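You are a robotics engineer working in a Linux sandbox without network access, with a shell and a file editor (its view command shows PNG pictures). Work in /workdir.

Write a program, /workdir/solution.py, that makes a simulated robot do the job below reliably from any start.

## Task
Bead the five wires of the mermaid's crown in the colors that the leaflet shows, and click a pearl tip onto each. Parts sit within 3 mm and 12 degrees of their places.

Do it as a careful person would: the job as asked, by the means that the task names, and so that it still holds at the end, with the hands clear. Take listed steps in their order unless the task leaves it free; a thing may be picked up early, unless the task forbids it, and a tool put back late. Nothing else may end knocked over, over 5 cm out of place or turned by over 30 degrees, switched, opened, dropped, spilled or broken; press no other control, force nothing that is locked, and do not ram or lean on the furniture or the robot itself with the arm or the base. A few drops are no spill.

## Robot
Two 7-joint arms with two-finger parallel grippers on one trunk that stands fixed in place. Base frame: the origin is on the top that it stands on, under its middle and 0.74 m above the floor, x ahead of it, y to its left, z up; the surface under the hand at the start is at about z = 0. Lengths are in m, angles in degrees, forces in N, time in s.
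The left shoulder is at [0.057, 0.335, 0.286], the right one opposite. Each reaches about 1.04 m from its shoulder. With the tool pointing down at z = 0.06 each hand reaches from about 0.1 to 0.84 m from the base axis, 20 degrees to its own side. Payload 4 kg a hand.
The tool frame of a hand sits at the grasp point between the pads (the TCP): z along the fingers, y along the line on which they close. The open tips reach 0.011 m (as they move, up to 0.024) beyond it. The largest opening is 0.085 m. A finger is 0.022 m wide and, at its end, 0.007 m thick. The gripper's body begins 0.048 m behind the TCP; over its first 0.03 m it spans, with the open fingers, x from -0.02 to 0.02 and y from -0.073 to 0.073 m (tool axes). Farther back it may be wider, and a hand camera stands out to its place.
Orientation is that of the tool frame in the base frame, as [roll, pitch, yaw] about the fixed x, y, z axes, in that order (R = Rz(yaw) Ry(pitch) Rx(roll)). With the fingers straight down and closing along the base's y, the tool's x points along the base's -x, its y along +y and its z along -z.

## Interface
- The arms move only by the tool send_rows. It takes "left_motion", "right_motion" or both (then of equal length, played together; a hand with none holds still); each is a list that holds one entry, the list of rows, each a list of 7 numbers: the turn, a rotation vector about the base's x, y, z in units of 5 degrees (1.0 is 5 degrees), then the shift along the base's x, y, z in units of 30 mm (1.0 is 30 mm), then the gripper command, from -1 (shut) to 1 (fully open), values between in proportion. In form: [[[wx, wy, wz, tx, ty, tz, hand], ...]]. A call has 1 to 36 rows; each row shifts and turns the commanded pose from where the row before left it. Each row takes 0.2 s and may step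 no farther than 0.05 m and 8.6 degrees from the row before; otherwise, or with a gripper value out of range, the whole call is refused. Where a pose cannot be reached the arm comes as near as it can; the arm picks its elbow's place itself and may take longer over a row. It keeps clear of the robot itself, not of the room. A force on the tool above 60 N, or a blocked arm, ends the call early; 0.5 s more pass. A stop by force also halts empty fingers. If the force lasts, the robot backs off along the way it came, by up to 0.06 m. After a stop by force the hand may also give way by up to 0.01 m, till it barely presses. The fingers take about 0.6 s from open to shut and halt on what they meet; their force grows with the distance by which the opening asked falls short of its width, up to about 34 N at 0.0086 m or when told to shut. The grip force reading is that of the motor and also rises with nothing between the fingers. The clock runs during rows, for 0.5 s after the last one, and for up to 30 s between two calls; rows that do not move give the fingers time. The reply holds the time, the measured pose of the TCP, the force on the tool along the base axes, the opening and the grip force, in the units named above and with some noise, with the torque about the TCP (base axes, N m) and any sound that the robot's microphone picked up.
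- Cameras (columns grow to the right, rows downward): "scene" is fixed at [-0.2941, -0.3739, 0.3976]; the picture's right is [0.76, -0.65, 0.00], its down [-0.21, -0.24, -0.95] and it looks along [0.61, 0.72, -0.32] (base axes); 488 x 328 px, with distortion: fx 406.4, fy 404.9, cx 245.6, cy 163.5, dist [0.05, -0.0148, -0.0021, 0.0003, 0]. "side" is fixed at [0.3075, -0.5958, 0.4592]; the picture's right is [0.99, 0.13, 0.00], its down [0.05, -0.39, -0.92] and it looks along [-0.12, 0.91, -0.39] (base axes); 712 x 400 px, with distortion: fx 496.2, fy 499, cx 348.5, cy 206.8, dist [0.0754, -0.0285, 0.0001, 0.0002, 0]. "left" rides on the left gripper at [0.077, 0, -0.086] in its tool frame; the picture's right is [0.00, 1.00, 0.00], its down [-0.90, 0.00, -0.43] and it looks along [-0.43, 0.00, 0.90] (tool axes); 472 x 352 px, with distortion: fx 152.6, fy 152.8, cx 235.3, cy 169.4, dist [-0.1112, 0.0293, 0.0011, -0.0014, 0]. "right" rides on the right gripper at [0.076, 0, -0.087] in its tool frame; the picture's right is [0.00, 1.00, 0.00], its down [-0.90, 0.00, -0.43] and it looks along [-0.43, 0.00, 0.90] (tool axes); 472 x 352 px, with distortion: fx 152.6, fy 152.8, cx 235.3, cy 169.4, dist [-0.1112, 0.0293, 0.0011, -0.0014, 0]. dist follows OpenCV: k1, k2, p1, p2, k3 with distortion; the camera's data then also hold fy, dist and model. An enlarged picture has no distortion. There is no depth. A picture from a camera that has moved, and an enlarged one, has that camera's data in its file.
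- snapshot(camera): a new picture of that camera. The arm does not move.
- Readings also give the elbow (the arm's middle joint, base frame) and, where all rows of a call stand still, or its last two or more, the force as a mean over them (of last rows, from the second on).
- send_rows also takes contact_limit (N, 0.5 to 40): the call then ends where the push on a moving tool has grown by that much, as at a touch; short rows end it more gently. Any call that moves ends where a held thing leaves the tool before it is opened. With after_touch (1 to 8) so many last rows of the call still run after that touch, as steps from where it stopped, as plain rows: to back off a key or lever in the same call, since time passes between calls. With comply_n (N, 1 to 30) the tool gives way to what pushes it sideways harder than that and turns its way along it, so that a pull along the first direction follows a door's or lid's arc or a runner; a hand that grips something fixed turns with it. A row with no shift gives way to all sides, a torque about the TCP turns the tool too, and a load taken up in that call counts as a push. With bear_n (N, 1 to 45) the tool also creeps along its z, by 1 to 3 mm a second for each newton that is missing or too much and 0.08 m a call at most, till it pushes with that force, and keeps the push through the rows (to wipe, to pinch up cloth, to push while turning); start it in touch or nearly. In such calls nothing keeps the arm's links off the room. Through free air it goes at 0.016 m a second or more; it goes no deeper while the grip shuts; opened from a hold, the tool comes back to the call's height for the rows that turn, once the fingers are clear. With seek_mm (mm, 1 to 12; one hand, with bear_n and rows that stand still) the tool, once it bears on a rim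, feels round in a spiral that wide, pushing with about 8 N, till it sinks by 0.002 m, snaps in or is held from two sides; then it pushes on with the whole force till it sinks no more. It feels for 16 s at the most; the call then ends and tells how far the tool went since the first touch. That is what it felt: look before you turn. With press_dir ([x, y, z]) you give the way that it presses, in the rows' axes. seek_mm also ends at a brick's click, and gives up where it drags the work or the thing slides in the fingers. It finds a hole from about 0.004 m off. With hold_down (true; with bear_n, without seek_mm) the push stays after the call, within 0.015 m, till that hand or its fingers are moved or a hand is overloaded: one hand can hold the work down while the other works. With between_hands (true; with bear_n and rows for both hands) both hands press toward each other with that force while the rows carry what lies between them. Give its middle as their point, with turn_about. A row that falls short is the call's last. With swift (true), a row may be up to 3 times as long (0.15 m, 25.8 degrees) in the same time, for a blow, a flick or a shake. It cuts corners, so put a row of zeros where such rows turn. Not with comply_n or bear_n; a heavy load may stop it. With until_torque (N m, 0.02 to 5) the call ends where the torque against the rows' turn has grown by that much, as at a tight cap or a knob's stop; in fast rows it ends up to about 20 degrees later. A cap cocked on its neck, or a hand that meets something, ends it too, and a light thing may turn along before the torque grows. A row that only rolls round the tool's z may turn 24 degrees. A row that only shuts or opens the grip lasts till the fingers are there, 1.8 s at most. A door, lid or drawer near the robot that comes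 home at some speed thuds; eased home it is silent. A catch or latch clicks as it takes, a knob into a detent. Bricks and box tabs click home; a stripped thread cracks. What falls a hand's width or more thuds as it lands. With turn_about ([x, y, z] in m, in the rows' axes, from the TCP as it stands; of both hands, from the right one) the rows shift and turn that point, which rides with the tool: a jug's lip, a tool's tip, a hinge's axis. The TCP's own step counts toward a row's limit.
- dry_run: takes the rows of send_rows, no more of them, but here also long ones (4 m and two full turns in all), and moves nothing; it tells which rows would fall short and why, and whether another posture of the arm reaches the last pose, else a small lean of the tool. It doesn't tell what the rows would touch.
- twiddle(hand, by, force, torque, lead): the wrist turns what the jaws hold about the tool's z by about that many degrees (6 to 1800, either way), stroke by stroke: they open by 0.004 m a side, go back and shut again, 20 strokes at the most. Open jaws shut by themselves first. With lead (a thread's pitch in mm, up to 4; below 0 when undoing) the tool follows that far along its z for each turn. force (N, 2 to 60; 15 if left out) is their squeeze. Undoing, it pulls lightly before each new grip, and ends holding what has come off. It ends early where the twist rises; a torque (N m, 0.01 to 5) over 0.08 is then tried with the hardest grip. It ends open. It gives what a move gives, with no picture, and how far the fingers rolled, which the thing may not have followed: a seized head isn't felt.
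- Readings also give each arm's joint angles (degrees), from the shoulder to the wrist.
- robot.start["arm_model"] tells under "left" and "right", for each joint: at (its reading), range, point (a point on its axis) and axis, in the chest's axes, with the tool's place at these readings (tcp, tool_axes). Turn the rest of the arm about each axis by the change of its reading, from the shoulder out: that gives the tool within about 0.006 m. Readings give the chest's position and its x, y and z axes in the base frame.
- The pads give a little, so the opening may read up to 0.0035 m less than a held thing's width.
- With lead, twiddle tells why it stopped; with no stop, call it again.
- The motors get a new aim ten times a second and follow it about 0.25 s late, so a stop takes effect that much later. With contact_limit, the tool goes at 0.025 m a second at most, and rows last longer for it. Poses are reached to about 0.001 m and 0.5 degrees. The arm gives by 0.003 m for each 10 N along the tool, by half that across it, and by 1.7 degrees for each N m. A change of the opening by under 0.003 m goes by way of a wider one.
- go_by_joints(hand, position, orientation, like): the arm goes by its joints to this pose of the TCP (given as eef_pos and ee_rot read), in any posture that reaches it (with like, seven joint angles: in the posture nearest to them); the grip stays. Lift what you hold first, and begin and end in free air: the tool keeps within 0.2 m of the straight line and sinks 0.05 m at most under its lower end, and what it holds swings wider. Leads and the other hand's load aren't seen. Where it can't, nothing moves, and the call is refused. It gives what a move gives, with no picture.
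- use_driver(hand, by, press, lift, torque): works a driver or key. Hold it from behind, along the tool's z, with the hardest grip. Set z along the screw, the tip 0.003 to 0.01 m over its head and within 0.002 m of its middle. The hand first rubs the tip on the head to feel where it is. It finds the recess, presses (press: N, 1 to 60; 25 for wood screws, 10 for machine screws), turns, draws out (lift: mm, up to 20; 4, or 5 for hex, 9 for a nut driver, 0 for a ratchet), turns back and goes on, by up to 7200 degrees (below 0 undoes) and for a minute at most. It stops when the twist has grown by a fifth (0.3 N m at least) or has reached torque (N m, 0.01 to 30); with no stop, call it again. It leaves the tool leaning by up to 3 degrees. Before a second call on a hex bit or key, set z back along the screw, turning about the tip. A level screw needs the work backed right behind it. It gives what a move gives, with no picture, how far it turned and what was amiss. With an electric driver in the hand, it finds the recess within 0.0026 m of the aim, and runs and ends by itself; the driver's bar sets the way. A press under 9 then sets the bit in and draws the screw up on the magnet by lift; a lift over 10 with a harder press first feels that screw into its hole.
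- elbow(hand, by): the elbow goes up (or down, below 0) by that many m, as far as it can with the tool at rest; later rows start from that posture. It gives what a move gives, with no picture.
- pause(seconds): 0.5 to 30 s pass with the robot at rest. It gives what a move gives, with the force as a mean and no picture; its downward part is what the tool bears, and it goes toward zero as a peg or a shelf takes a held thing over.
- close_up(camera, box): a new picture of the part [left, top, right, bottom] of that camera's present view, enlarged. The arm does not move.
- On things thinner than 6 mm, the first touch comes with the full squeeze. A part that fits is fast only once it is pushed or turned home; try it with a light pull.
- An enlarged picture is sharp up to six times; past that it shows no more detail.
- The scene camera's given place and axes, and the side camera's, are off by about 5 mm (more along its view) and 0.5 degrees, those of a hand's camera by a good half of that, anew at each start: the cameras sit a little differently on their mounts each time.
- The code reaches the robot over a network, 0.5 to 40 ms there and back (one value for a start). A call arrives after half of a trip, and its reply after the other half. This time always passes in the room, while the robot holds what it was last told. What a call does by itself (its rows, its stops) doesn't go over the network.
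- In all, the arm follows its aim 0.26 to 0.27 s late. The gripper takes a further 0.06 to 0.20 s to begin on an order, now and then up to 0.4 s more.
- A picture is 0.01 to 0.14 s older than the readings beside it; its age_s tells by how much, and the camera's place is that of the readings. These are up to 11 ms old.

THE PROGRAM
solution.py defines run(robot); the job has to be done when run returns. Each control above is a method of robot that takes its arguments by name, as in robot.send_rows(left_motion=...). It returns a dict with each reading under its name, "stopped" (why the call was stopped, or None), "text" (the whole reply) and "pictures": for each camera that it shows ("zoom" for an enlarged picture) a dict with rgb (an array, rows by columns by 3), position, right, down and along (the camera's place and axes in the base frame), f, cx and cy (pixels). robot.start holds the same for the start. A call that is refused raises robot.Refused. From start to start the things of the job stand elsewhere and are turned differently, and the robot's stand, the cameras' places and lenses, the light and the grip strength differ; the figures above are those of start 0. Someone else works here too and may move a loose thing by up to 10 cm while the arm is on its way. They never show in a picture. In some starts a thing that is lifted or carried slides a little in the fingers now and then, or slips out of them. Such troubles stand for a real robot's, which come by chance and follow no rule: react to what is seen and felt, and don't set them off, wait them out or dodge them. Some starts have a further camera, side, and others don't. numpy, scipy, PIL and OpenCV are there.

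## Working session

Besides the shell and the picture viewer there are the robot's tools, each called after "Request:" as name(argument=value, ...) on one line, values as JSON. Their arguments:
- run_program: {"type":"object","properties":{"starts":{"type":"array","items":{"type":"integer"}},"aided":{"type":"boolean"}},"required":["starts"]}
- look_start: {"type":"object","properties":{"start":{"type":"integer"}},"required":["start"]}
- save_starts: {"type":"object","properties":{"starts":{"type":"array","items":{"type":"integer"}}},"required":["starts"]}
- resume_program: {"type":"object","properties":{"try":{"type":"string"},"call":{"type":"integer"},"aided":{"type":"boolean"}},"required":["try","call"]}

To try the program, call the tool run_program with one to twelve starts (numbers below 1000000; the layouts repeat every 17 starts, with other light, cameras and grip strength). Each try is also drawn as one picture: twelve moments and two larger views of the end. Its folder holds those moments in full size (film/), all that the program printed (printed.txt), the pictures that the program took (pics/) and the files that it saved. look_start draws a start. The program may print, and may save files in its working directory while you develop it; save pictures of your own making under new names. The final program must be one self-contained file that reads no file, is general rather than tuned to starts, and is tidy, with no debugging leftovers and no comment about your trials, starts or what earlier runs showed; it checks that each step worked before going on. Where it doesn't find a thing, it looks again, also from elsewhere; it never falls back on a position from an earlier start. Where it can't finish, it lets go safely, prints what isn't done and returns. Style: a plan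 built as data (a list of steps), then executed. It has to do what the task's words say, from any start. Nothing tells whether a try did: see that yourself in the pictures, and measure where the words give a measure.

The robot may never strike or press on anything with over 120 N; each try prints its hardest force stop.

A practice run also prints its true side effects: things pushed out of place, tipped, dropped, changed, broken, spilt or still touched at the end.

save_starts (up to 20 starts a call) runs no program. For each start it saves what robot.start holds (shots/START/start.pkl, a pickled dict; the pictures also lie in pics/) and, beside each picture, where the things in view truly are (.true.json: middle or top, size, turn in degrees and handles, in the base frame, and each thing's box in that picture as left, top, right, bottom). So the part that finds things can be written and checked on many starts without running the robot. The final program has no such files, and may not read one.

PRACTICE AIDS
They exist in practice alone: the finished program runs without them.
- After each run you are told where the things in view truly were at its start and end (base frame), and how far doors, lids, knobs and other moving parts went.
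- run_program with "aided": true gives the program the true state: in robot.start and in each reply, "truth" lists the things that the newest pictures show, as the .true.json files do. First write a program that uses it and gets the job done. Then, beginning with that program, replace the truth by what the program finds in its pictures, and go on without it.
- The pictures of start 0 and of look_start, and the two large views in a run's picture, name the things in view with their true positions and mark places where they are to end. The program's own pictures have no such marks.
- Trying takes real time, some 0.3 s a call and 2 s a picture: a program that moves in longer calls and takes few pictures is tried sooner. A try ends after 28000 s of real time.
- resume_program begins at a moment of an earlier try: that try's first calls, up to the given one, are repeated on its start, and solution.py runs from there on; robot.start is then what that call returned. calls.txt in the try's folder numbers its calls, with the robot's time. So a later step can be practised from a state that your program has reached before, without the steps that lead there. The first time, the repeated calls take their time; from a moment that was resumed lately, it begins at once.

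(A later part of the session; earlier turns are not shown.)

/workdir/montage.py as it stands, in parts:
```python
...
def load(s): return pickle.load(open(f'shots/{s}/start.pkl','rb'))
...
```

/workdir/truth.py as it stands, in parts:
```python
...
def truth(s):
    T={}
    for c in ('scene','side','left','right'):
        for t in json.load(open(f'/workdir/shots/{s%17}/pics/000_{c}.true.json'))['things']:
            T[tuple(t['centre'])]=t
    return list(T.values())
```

View /workdir/v/a.png

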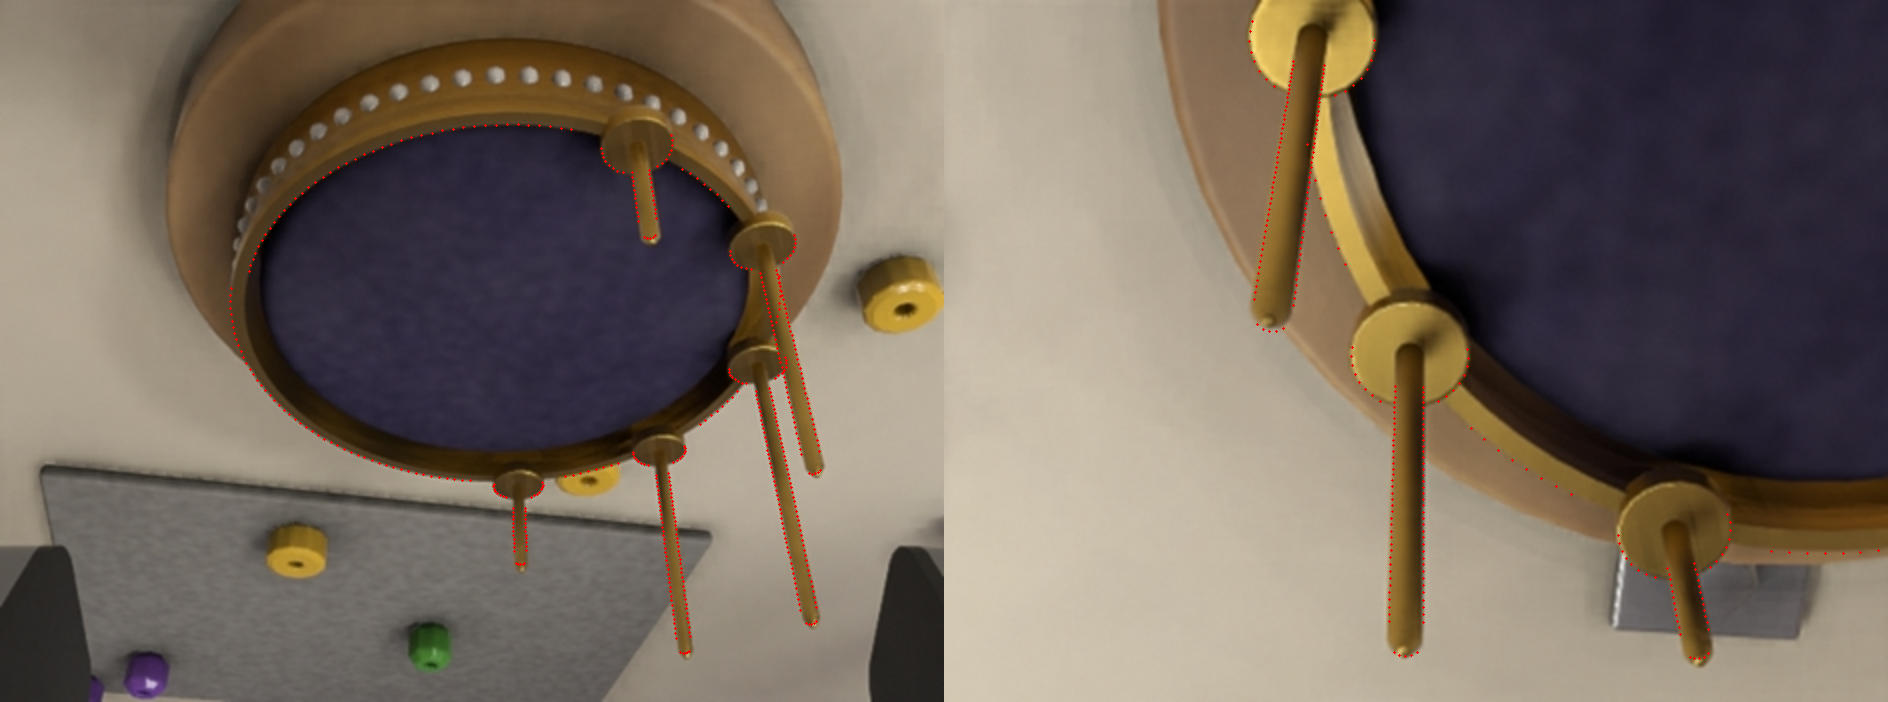

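```bash
cd /workdir && ls && cat lib0.py && cat eng0.py
```

```text
eng0.py
fitcrown.py
lib0.py
m2.py
mont.py
montage.py
pics
runs
shots
solution.py
start0
truth.py
v
import numpy as np, pickle, time
from PIL import Image
from scipy.spatial.transform import Rotation as Rot
np.set_printoptions(precision=4,suppress=True,linewidth=160)
def tool_rot(yaw,pitch=0):
    # yaw: heading (deg) of tool x (where the camera stands) in the base frame
    return Rot.from_euler('z',yaw,degrees=True)*Rot.from_euler('x',180,degrees=True)*Rot.from_euler('y',pitch,degrees=True)
class Arm:
    def __init__(s,robot,side):
        s.robot=robot; s.side=side; s.grip=1.0; s.read(robot.start); s.log=[]
    def read(s,r):
        s.r=r
        s.p=np.array(r[s.side+'_eef_pos']); s.R=Rot.from_euler('xyz',r[s.side+'_ee_rot'],degrees=True); s.q=r[s.side+'_joint angles']
        return r
    def rows(s,p,R=None,step=0.04,turn=8.0,settle=2,via=None):
        d=np.array(p)-s.p
        w=np.zeros(3) if R is None else (R*s.R.inv()).as_rotvec(degrees=True)
        n=max(1,int(np.ceil(max(np.linalg.norm(d)/step,np.linalg.norm(w)/turn))))
        return [[*(w/n/5),*(d/n/0.03),s.grip]]*n+[[0]*6+[s.grip]]*settle
    def send(s,rows,**k):
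        for i in range(0,len(rows),36):
            r=s.read(s.robot.send_rows(**{s.side+'_motion':[[[float(x) for x in q] for q in rows[i:i+36]]]},**k))
        return r
    def move(s,p,R=None,step=0.04,settle=2,quiet=False,**k):
        r=s.send(s.rows(p,R,step,settle=settle),**k)
        if not quiet: print('move',s.side,'err mm',(s.p-p)*1e3,'rot',None if R is None else (s.R*R.inv()).as_rotvec(degrees=True),'q',s.q,'elb',r[s.side+'_elbow'],r['stopped'],r['time_s'])
        return r
    def campose(s):
        M=s.R.as_matrix()
        return s.p+M@[0.0765,0,-0.086], M@np.array([[0,1,0],[-0.9017,0,-0.4323],[-0.4323,0,0.9017]]).T
    def look(s,P,half=0.03,tag=None):
        c,M=s.campose(); v=M.T@(np.array(P)-c); x=v[:2]/v[2]; r2=x@x; k=1-0.1112*r2+0.0293*r2*r2
        u=x*k*152.6+[235.3,169.4]; h=max(half/v[2]*152.6,20)
        r=s.robot.close_up(camera=s.side,box=[int(u[0]-h),int(u[1]-h),int(u[0]+h),int(u[1]+h)])
        z=r['pictures']['zoom']; s.log.append(dict(z,tag=tag,p=s.p.copy(),R=s.R.as_matrix(),P=np.array(P),side=s.side,opening=s.r[s.side+'_opening']))
        return r
import numpy as np, cv2, pickle
from scipy.spatial.transform import Rotation as Rot
np.set_printoptions(precision=3,suppress=True,linewidth=170)
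MM=1e-3
NOM=np.array([[0,1,0],[-0.9017,0,-0.4323],[-0.4323,0,0.9017]]).T
def turn(v): return cv2.Rodrigues(np.asarray(v,float))[0]
class View:
    def __init__(s,pic,own=False):
        s.rgb=pic['rgb']; s.f=pic['f']; s.c=np.array([pic['cx'],pic['cy']])
        s.place=np.array(pic['position']); s.frame=Rot.from_matrix(np.c_[pic['right'],pic['down'],pic['along']]).as_matrix()
        if own: s.place=pic['p']+pic['R']@[0.0765,0,-0.086]; s.frame=pic['R']@Rot.from_matrix(NOM).as_matrix()
        s.mount(np.zeros(6))
        im=s.rgb.astype(np.float32)
        s.img=cv2.GaussianBlur(im,(0,0),0.9)/(cv2.GaussianBlur(im.mean(2),(0,0),25)+25)[...,None]
    def mount(s,m):
        s.origin=s.place+s.frame@m[:3]; s.axes=s.frame@turn(m[3:])
    def project(s,X):
        v=(X-s.origin)@s.axes; return v[...,:2]/v[...,2:]*s.f+s.c
    def sample(s,img,uv):
        return cv2.remap(img,uv[...,0].astype(np.float32),uv[...,1].astype(np.float32),cv2.INTER_LINEAR,borderMode=cv2.BORDER_REPLICATE)
    def inside(s,uv,m=3):
        return (uv>m).all(-1)&(uv<np.array(s.rgb.shape[1::-1])-1-m).all(-1)
    def edges(s,uv,n,reach):
        t=np.arange(-reach-1,reach+1.01,0.5)
        p=s.sample(s.img,uv[:,None]+n[:,None]*t[:,None]); g=np.linalg.norm(p[:,2:]-p[:,:-2],axis=2); t=t[1:-1]
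        peak=(g[:,1:-1]>=g[:,2:])&(g[:,1:-1]>g[:,:-2])
        k=1+np.argmax(peak*np.sqrt(g[:,1:-1])*np.exp(-(t[1:-1]/reach)**2),1); i=np.arange(len(k))
        a,b,c=g[i,k-1],g[i,k],g[i,k+1]
        off=t[k]+0.25*np.clip((a-c)/np.minimum(a-2*b+c,-1e-9),-1,1)
        return off,peak.any(1)*s.inside(uv)*b**2/(b**2+0.03**2)
def normals(view,X,T):
    d=view.project(X+T*1e-4)-view.project(X); return d[:,::-1]*[1,-1]/np.linalg.norm(d,axis=1,keepdims=True)
def refine(views,outline,guess,spread,reaches,p=None):
    p=guess.copy() if p is None else p.copy(); free=np.flatnonzero(spread>0)
    for reach in reaches:
        marks=[]
        for v in views:
            fn,n=outline(v,p); uv=fn(p); off,w=v.edges(uv,n,reach); marks.append((fn,n,uv+n*off[:,None],w))
        res=lambda q:np.concatenate([((fn(q)-t)*n).sum(1) for fn,n,t,w in marks]); w=np.concatenate([m[3] for m in marks])
        r=res(p); J=np.array([(res(p+np.eye(len(p))[k]*1e-5)-r)/1e-5 for k in free]).T; d=np.zeros(len(free))
        for _ in range(6):
            W=w/(1+((r+J@d)/(0.3+0.2*reach))**2)**2
            H=J.T@(J*W[:,None])+np.diag(spread[free]**-2.)
            d=-np.linalg.solve(H,J.T@(W*r)+(p-guess)[free]/spread[free]**2)
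        p[free]+=d
    r=res(p); sd=np.zeros(len(p)); sd[free]=np.sqrt(np.diag(np.linalg.inv(H)))
    return p,sd,r,w,marks
```

```bash
cd /workdir && cat fitcrown.py && cat truth.py montage.py mont.py && cat solution.py | tail -60
```

```text
from eng0 import *
import sys
# p: 0,1 centre 2 yaw 3:9 mount 9:14 tips 14:24 offsets 24 R 25 step 26 zc 27 rc 28 rw 29 rin 30 zrim 31 rout
def outline(view,p):
    view.mount(p[3:9])
    def wires(p):
        a=p[2]+p[25]*np.arange(-2,3); return p[:2]+p[24]*np.c_[np.cos(a),np.sin(a)]+p[14:24].reshape(5,2)
    W=wires(p); fs=[];T=[];kind=[]
    for k in range(5):
        d=W[k]-view.origin[:2]; a0=np.arctan2(d[1],d[0]); u=np.array([np.cos(a0),np.sin(a0),0]); side=np.array([-u[1],u[0],0])
        z=np.arange(p[26]+6*MM,p[9+k]-2.5*MM,1*MM)
        slant=np.hypot(*d)/(view.origin[2]-p[9+k])
        if slant>0.15:
          for sg in (-1,1):
            fs.append(lambda p,W,k=k,z=z,o=side*sg:np.c_[np.tile(W[k],(len(z),1)),z]+o*p[28]); T.append(np.tile([0,0,1.],(len(z),1))); kind+=[0]*len(z)
          ray=np.r_[W[k],p[9+k]]-view.origin; ray/=np.linalg.norm(ray); up=np.cross(ray,side); up*=np.sign(up[2]); b=np.radians([-40,-20,0,20,40])[:,None]
          fs.append(lambda p,W,k=k,o=np.cos(b)*up+np.sin(b)*side:np.r_[W[k],p[9+k]-p[28]]+o*p[28]); T.append(np.cos(b)*side-np.sin(b)*up); kind+=[1]*5
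        b=a0+np.radians(np.r_[-100:-25:10,30:101:10]); o=np.c_[np.cos(b),np.sin(b),0*b]
        fs.append(lambda p,W,k=k,o=o:np.r_[W[k],p[26]]+o*p[27]); T.append(np.cross([0,0,1],o)); kind+=[2]*len(b)
    b=p[2]+np.radians(np.arange(0,360,2.)); o=np.c_[np.cos(b),np.sin(b),0*b]
    X=np.r_[p[:2],p[30]]+o*p[29]; free=np.linalg.norm(X[:,None,:2]-W,axis=2).min(1)>9*MM; face=((view.origin-X)*o).sum(1)
    for m,j in ((free&(face>0.005),29),(free&(face<-0.005),31)):
        fs.append(lambda p,W,o=o[m],j=j:np.r_[p[:2],p[30]]+o*p[j]); T.append(np.cross([0,0,1],o[m])); kind+=[3+(j==31)]*m.sum()
    def world(p): W=wires(p); return np.vstack([f(p,W) for f in fs])
    def fn(p): view.mount(p[3:9]); return view.project(world(p))
    view.kind=np.array(kind)
    return fn,normals(view,world(p),np.vstack(T))
for run,own in (('006',0),('006',1),('003',0),('003',1)):
    L=pickle.load(open(f'runs/{run}_start0/log.pkl','rb')); V=[View(v,own) for i,v in enumerate(L) if not(run=='006' and i==4)]
    g=np.r_[0.327,0.2152,np.radians(170.8),np.zeros(6),0.056,0.084,0.092,0.084,0.056,np.zeros(10),0.052,np.radians(38),0.034,0.0065,0.0015,0.0505,0.033,0.0535]
    sp=np.r_[0.01,0.01,0.05,[0.003]*3,[0.006]*3,[0.003]*5,[0.0003]*10,0.002,0.02,0.002,0.001,0.001,0.002,0.002,0.002]
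    sp0=sp.copy(); sp0[9:]=0
    p=refine(V,outline,g,sp0,[12,12,9,6,4])[0]
    p,sd,r,w,marks=refine(V,outline,g,sp,[4,3,3,2,2],p)
    kind=np.concatenate([v.kind for v in V]); ok=w>0.5
    print(run,own,'c',p[:2]*1e3,np.degrees(p[2]),'mount',p[3:6]*1e3,np.degrees(p[6:9]),'sd',sd[3:6]*1e3,np.degrees(sd[6:9]))
    print('  tips',p[9:14]*1e3,'off',np.abs(p[14:24]).max()*1e3,'geo',p[24]*1e3,np.degrees(p[25]),p[26:]*1e3,'med',[round(np.median(abs(r[ok&(kind==k)])),2) for k in range(5)])
    if (run,own)==('006',0):
        ims=[]
        for v,(fn,n,t,w) in zip(V,marks):
            im=cv2.resize(v.rgb[...,::-1],None,fx=2,fy=2)
            for u in fn(p): cv2.circle(im,tuple(np.round(u*2+0.5).astype(int)),1,(0,0,255),-1)
            ims.append(im)
        cv2.imwrite('v/a.png',np.hstack([ims[6],ims[10]]))
import json,numpy as np
def truth(s):
    T={}
    for c in ('scene','side','left','right'):
        for t in json.load(open(f'/workdir/shots/{s%17}/pics/000_{c}.true.json'))['things']:
            T[tuple(t['centre'])]=t
    return list(T.values())
import pickle,sys,numpy as np
from PIL import Image
def load(s): return pickle.load(open(f'shots/{s}/start.pkl','rb'))
if __name__=='__main__':
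    for s in range(17):
        d=load(s)
        P=d['pictures']
        print(s,list(P),d['left_eef_pos'],d['left_ee_rot'],d['right_eef_pos'],d['right_ee_rot'],d['chest position'],{c:P[c]['rgb'].shape for c in P},P['right']['f'],P['scene']['position'])
        W=Image.new('RGB',(1900,1500))
        pos={'scene':(0,0),'side':(976,0),'right':(0,750),'left':(950,750)}
        for c in P:
            im=Image.fromarray(P[c]['rgb']); k=min(2,924/im.width) if c=='side' else 2
            W.paste(im.resize((int(im.width*k),int(im.height*k)),Image.LANCZOS),pos[c])
        W.save(f'v/s{s}.png')
import sys,glob
from PIL import Image,ImageDraw
def mont(files,out,cols=3,k=1.0):
    ims=[Image.open(f).convert('RGB') for f in files]
    w=int(max(i.width for i in ims)*k);h=int(max(i.height for i in ims)*k)
    W=Image.new('RGB',(w*cols,h*((len(ims)+cols-1)//cols)))
    for n,(i,f) in enumerate(zip(ims,files)):
        i=i.resize((int(i.width*k),int(i.height*k)),Image.LANCZOS)
        ImageDraw.Draw(i).text((2,2),f.split('/')[-1],fill=(255,0,0))
        W.paste(i,((n%cols)*w,(n//cols)*h))
    W.save(out)
if __name__=='__main__':
    mont(sys.argv[4:],sys.argv[1],int(sys.argv[2]),float(sys.argv[3]))
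class Arm:
    def __init__(s,robot,side):
        s.robot=robot; s.side=side; s.grip=1.0; s.read(robot.start); s.log=[]
    def read(s,r):
        s.r=r
        s.p=np.array(r[s.side+'_eef_pos']); s.R=Rot.from_euler('xyz',r[s.side+'_ee_rot'],degrees=True); s.q=r[s.side+'_joint angles']
        return r
    def rows(s,p,R=None,step=0.04,turn=8.0,settle=2,via=None):
        d=np.array(p)-s.p
        w=np.zeros(3) if R is None else (R*s.R.inv()).as_rotvec(degrees=True)
        n=max(1,int(np.ceil(max(np.linalg.norm(d)/step,np.linalg.norm(w)/turn))))
        return [[*(w/n/5),*(d/n/0.03),s.grip]]*n+[[0]*6+[s.grip]]*settle
    def send(s,rows,**k):
        for i in range(0,len(rows),36):
            r=s.read(s.robot.send_rows(**{s.side+'_motion':[[[float(x) for x in q] for q in rows[i:i+36]]]},**k))
        return r
    def move(s,p,R=None,step=0.04,settle=2,quiet=False,**k):
        r=s.send(s.rows(p,R,step,settle=settle),**k)
        if not quiet: print('move',s.side,'err mm',(s.p-p)*1e3,'rot',None if R is None else (s.R*R.inv()).as_rotvec(degrees=True),'q',s.q,'elb',r[s.side+'_elbow'],r['stopped'],r['time_s'])
        return r
    def campose(s):
        M=s.R.as_matrix()
        return s.p+M@[0.0765,0,-0.086], M@np.array([[0,1,0],[-0.9017,0,-0.4323],[-0.4323,0,0.9017]]).T
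    def look(s,P,half=0.03,tag=None):
        c,M=s.campose(); v=M.T@(np.array(P)-c); x=v[:2]/v[2]; r2=x@x; k=1-0.1112*r2+0.0293*r2*r2
        u=x*k*152.6+[235.3,169.4]; h=max(half/v[2]*152.6,20)
        r=s.robot.close_up(camera=s.side,box=[int(u[0]-h),int(u[1]-h),int(u[0]+h),int(u[1]+h)])
        z=r['pictures']['zoom']; s.log.append(dict(z,tag=tag,p=s.p.copy(),R=s.R.as_matrix(),P=np.array(P),side=s.side,opening=s.r[s.side+'_opening']))
        return r
def run(robot):
    L=Arm(robot,'left'); A=Arm(robot,'right')
    arms={'left':L,'right':A}
    def goj(a,p,yaw,pitch=0):
        b=0.33 if a.side=='left' else -0.33
        az=np.degrees(np.arctan2(p[1]-b,p[0]-0.06)); sg=-1 if a.side=='left' else 1
        r=a.read(robot.go_by_joints(hand=a.side,position=list(map(float,p)),orientation=tool_rot(yaw,pitch).as_euler('xyz',degrees=True).tolist(),like=[sg*az,10,0,90,0,80,sg*(yaw-az)]))
        print(a.side,a.p,a.q,r['stopped'],r['time_s'])
    def shot(a,P,half,tag):
        a.read(robot.pause(seconds=0.6)); a.look(P,half,tag)
    def wide(a):
        z=robot.snapshot(camera=a.side)['pictures'][a.side]; a.log.append(dict(z,tag='wide',p=a.p.copy(),R=a.R.as_matrix(),side=a.side))
    typeA=L.p[1]>0.2
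    cy=0.2 if typeA else -0.07
    goj(A,[0.28,-0.33,0.5],0); goj(L,[0.28,0.28,0.5],0)
    for a,y in ((L,cy+0.22),(A,cy-0.2)):
        for x in (0.46,0.22):
            if a is L and x<0.3: y=cy+0.15
            a.move([x-0.0765,y,0.36],tool_rot(0)); shot(a,[x-0.03,y,0],0.15,'tile'); wide(a)
        a.move([0.28,0.28 if a is L else -0.33,0.5],tool_rot(0))
    a=L
    for y in (-0.06,0.06):
        a.move([0.40,cy+y,0.36],tool_rot(0,25)); shot(a,[0.57,cy-0.02,0.11],0.14,'leaflet')
    wide(a)
    a.move([0.28,0.28,0.5],tool_rot(0))
    if abs(robot.start['left_eef_pos'][1]-0.6202)<0.002:
        for yaw,w in ((0,0.028),(90,0.028),(90,0.085)):
            A.grip=w/0.0425-1
            A.move([0.3,-0.03,0.1],tool_rot(yaw+7.6),settle=5)
            z=robot.close_up(camera='side',box=[250,10,520,260])['pictures']['zoom']; A.log.append(dict(z,tag='hand',p=A.p.copy(),R=A.R.as_matrix(),side='side'))
    pickle.dump(L.log+A.log,open('log.pkl','wb'))
```

View /workdir/v/s0.png

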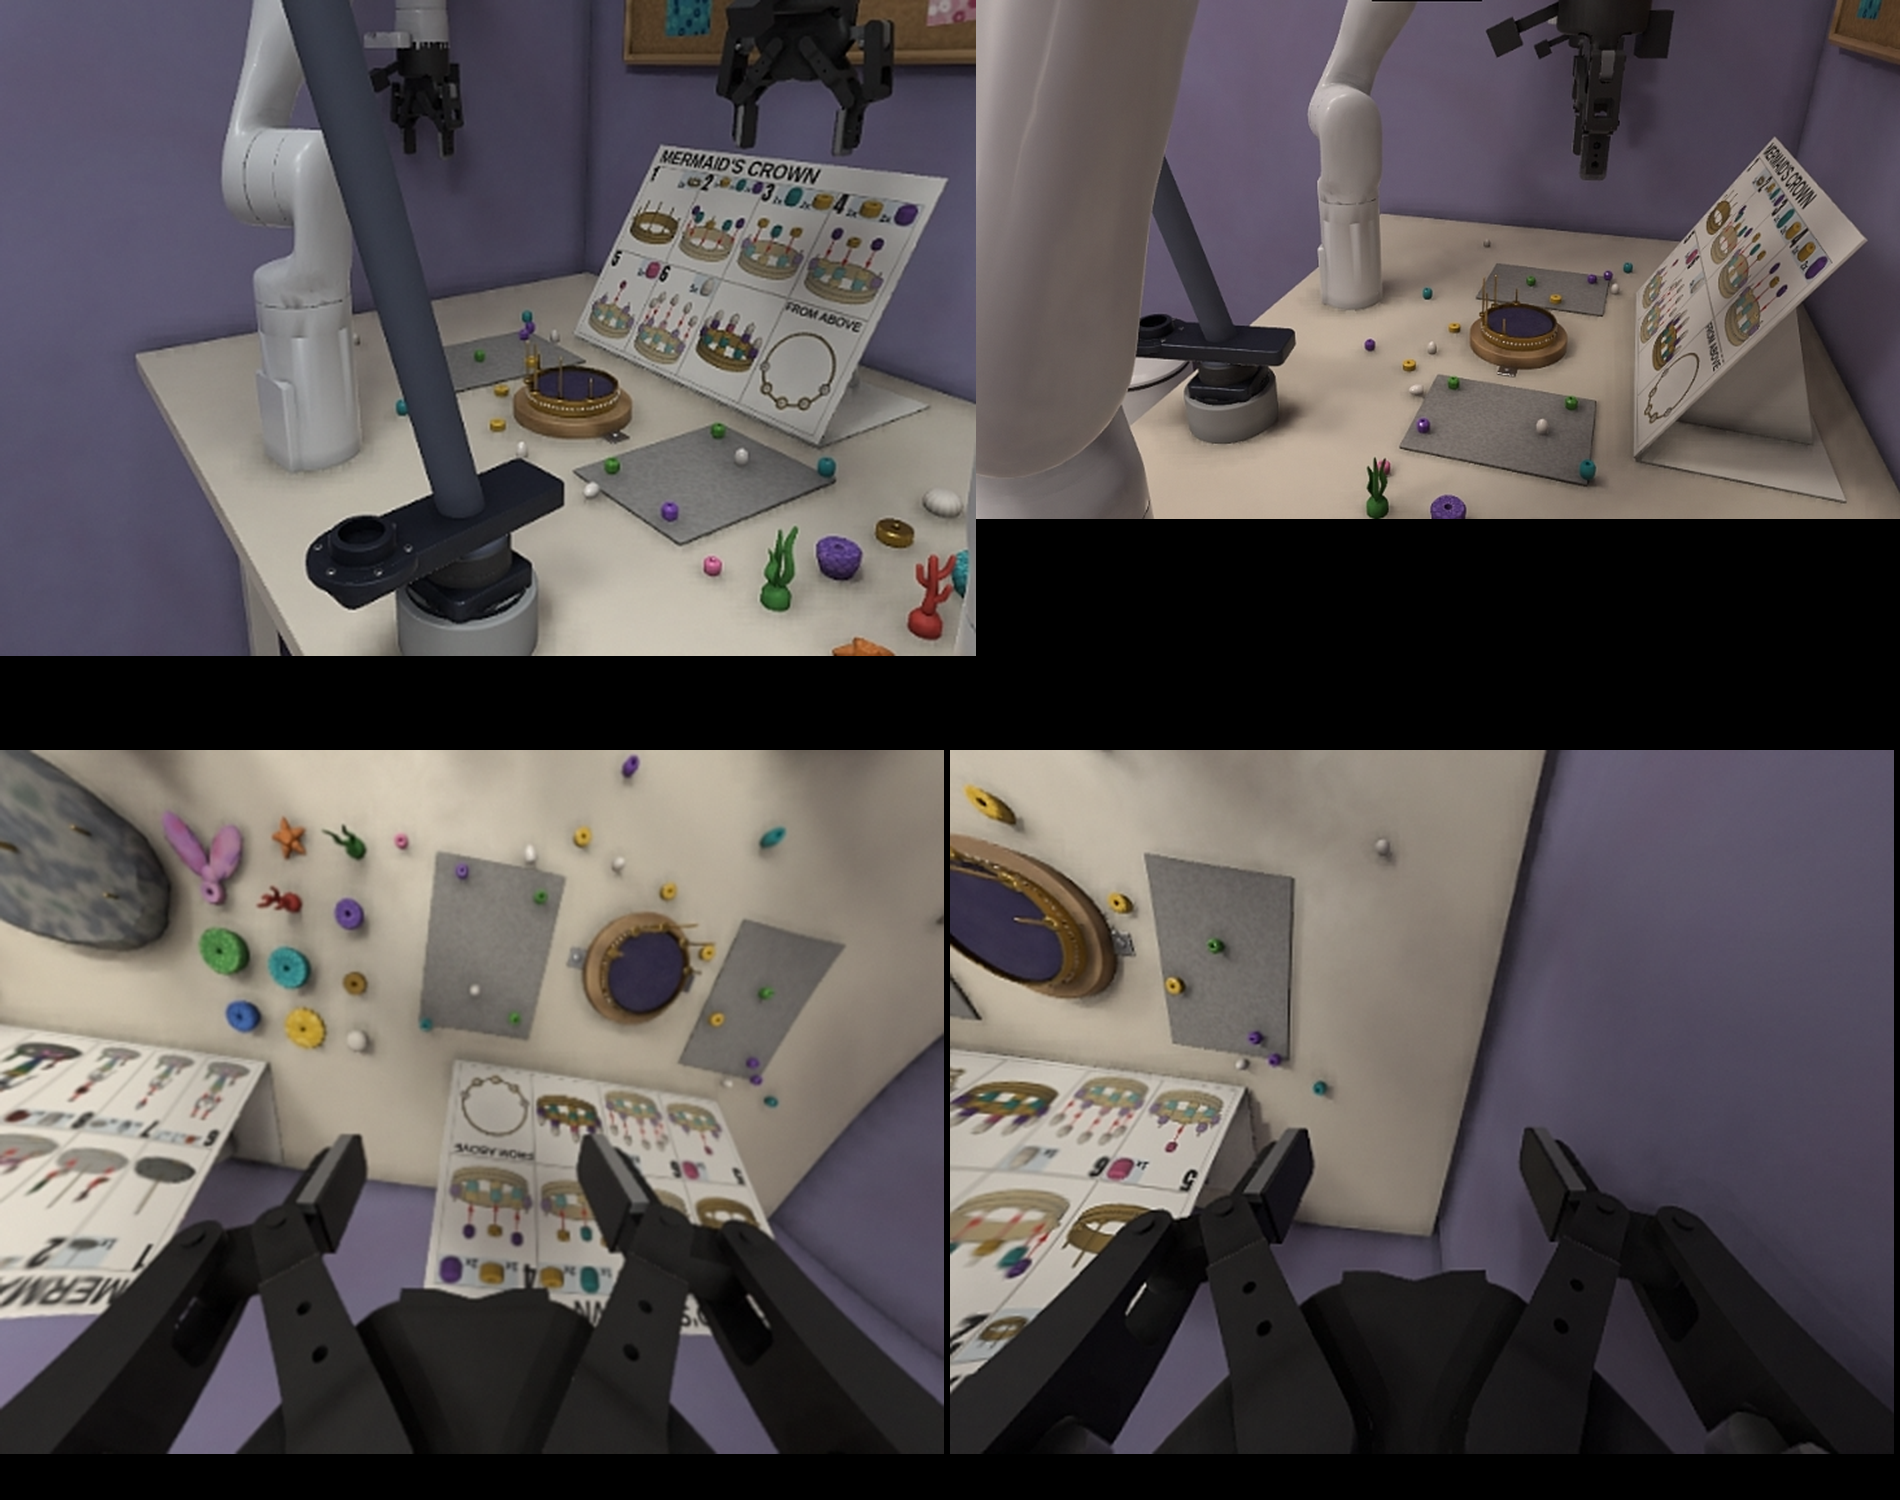

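```bash
cd /workdir && python3 -c "
from truth import truth
import numpy as np
from montage import load
for s in range(17):
    T=truth(s); d=load(s)
    print(s,'side' in d['pictures'],np.round(d['left_eef_pos'],2),np.round(d['right_eef_pos'],2),' '.join('%s(%d,%d)'%(t['name'].split()[0][:2] if 'name' in t else '?',t['centre'][0]*1e3,t['centre'][1]*1e3) for t in T))
print(truth(0)[0])
"
```

```text
0 True [0.43 0.62 0.26] [0.38 0.   0.32] pu(123,171) te(179,345) ye(385,347) pu(223,-4) ye(234,240) te(515,497) ye(300,310) pi(192,-71) te(398,-53) ye(185,129) pu(476,448) pu(448,430) pe(482,403) pe(210,173) pe(355,11) pe(203,71)
1 True [0.4  0.56 0.33] [0.37 0.06 0.31] pu(391,-32) te(361,500) ye(284,-71) pu(178,-51) ye(196,341) te(479,529) ye(373,324) pi(262,12) te(164,198) ye(116,170) pu(427,399) pu(210,286) pe(344,571) pe(403,497) pe(286,329) pe(143,121)
2 True [0.46 0.56 0.28] [ 0.38 -0.    0.29] pu(125,-110) te(509,505) ye(461,-103) pu(345,-52) ye(173,397) te(152,177) ye(88,35) pi(371,-21) te(140,27) ye(170,122) pu(204,424) pu(267,576) pe(170,491) pe(145,364) pe(445,449) pe(145,-55)
3 True [0.46 0.46 0.32] [0.38 0.02 0.29] pu(123,29) te(237,302) ye(216,221) pu(490,-120) ye(296,403) te(187,127) ye(186,48) pi(429,-130) te(270,358) ye(306,239) pu(436,354) pu(481,522) pe(417,444) pe(326,314) pe(554,432) pe(143,-2)
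4 True [0.46 0.05 0.37] [ 0.44 -0.43  0.31] pu(200,-155) te(458,249) ye(369,-380) pu(35,-199) ye(136,72) te(253,13) ye(182,-71) pi(178,-6) te(151,-109) ye(97,-114) pu(450,175) pu(242,210) pe(490,223) pe(211,263) pe(335,229) pe(137,-156)
5 True [ 0.46 -0.01  0.37] [ 0.45 -0.44  0.32] pu(361,-287) te(380,55) ye(131,-200) pu(112,-133) ye(176,176) te(336,266) ye(162,-53) pi(243,17) te(174,25) ye(312,-381) pu(236,220) pu(209,41) pe(340,163) pe(447,178) pe(166,93) pe(206,-130)
6 True [0.48 0.42 0.32] [0.38 0.01 0.28] pu(158,-57) te(414,397) ye(230,202) pu(140,105) ye(106,499) te(469,415) ye(191,162) pi(161,317) te(385,-107) ye(114,-32) pu(212,318) pu(243,289) pe(100,201) pe(207,511) pe(424,554) pe(381,-60)
7 True [ 0.54 -0.03  0.3 ] [ 0.41 -0.46  0.3 ] pu(253,-358) te(215,53) ye(188,5) pu(148,-15) ye(524,214) te(305,35) ye(178,-48) pi(137,-348) te(130,-60) ye(319,-299) pu(129,160) pu(122,-140) pe(102,44) pe(242,17) pe(362,34) pe(443,-326)
8 True [0.4  0.48 0.36] [0.38 0.01 0.3 ] pu(99,-71) te(190,353) ye(133,254) pu(269,123) ye(182,294) te(145,510) ye(435,-63) pi(212,37) te(135,149) ye(218,267) pu(429,456) pu(526,470) pe(218,322) pe(145,446) pe(199,166) pe(52,158)
9 True [0.46 0.41 0.3 ] [ 0.37 -0.03  0.37] pu(373,-50) te(163,230) ye(222,275) pu(138,-73) ye(221,490) te(152,173) ye(272,-48) pi(419,-29) te(262,126) ye(204,16) pu(550,494) pu(378,303) pe(269,554) pe(146,496) pe(113,402) pe(112,113)
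10 True [0.48 0.42 0.28] [ 0.37 -0.06  0.34] pu(378,-26) te(357,425) ye(187,171) pu(116,-75) ye(444,547) te(446,445) ye(299,12) pi(211,322) te(405,335) ye(190,-65) pu(198,394) pe(342,518) pe(242,291) pe(387,389) pe(395,-97) pe(244,519)
11 True [0.41 0.63 0.28] [0.37 0.06 0.29] pu(288,50) te(426,564) ye(70,76) pu(179,-69) ye(301,573) te(290,378) ye(127,156) pi(219,165) te(480,-85) ye(215,264) pu(201,468) pu(242,293) pe(192,295) pe(388,423) pe(440,403) pe(361,38)
12 True [0.51 0.51 0.3 ] [ 0.38 -0.03  0.36] pu(381,-53) te(431,430) ye(128,118) pu(419,-79) ye(280,279) te(276,368) ye(223,39) pi(198,174) te(158,228) ye(411,-41) pu(257,544) pu(212,263) pe(295,459) pe(431,362) pe(459,555) pe(196,305)
13 True [ 0.46 -0.06  0.37] [ 0.42 -0.47  0.31] pu(167,-375) te(315,256) ye(174,-296) pu(358,-296) ye(514,211) te(204,31) ye(176,61) pi(239,57) te(304,-273) ye(316,-350) pu(176,-1) pu(194,271) pe(546,197) pe(141,-16) pe(332,82) pe(462,-358)
14 True [0.46 0.01 0.36] [ 0.46 -0.43  0.35] pu(163,-332) te(316,159) ye(174,-110) pu(275,-252) ye(219,9) te(340,286) ye(97,-138) pi(125,-13) te(260,-324) ye(160,-180) pu(528,166) pu(450,218) pe(221,246) pe(152,178) pe(157,12) pe(280,37)
15 True [0.42 0.51 0.36] [ 0.37 -0.03  0.32] pu(471,-105) te(500,501) ye(205,268) pu(161,104) ye(233,548) te(171,236) ye(423,-58) pi(289,283) te(315,-30) ye(66,-65) pu(239,385) pu(198,476) pe(315,541) pe(229,327) pe(302,373) pe(125,180)
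16 True [0.43 0.41 0.34] [0.38 0.01 0.28] pu(282,-73) te(313,348) ye(224,222) pu(146,85) ye(390,492) te(350,513) ye(171,241) pi(126,280) te(161,-54) ye(397,-11) pu(193,176) pu(410,414) pe(217,447) pe(487,427) pe(228,330) pe(323,-92)
{'name': 'purple bead', 'centre': [0.123, 0.171, 0.007], 'size': [0.015, 0.015, 0.014], 'yaw': -155.0, 'tilt': 0, 'foot_top_z': [0.0, 0.014], 'box': [310, 2, 320, 14]}
```

```bash
cd /workdir && python3 -c "
import pickle,cv2,numpy as np
L=pickle.load(open('runs/005_start0/log.pkl','rb'))
rows=[]
for k in range(5):
    r=[]
    for v in L[5*k:5*k+5]:
        im=v['rgb'][...,::-1]; h,w=im.shape[:2]
        r.append(cv2.resize(im[h//2-90:h//2+90,w//2-100:w//2+100],None,fx=1.6,fy=1.6,interpolation=cv2.INTER_CUBIC))
    rows.append(np.hstack(r))
cv2.imwrite('v/a.png',np.vstack(rows))
for v in L[10:15]: print(v['tag'],v['p'],v['P'],v['f'],v['opening'])
"
```

```text
purple [ 0.2201 -0.0036  0.0846] [ 0.223 -0.004  0.012] 1332.8 0.03
purple [ 0.2233 -0.0034  0.0847] [ 0.223 -0.004  0.012] 1336.4 0.03
purple [ 0.173  -0.0039  0.0641] [ 0.223 -0.004  0.012] 1325.5 0.03
purple [ 0.2221 -0.0045  0.0301] [ 0.223 -0.004  0.012] 1321.9 0.03
purple_held [ 0.2225 -0.0031  0.1033] [ 0.2234 -0.0026  0.0851] 1321.9 0.0149
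```

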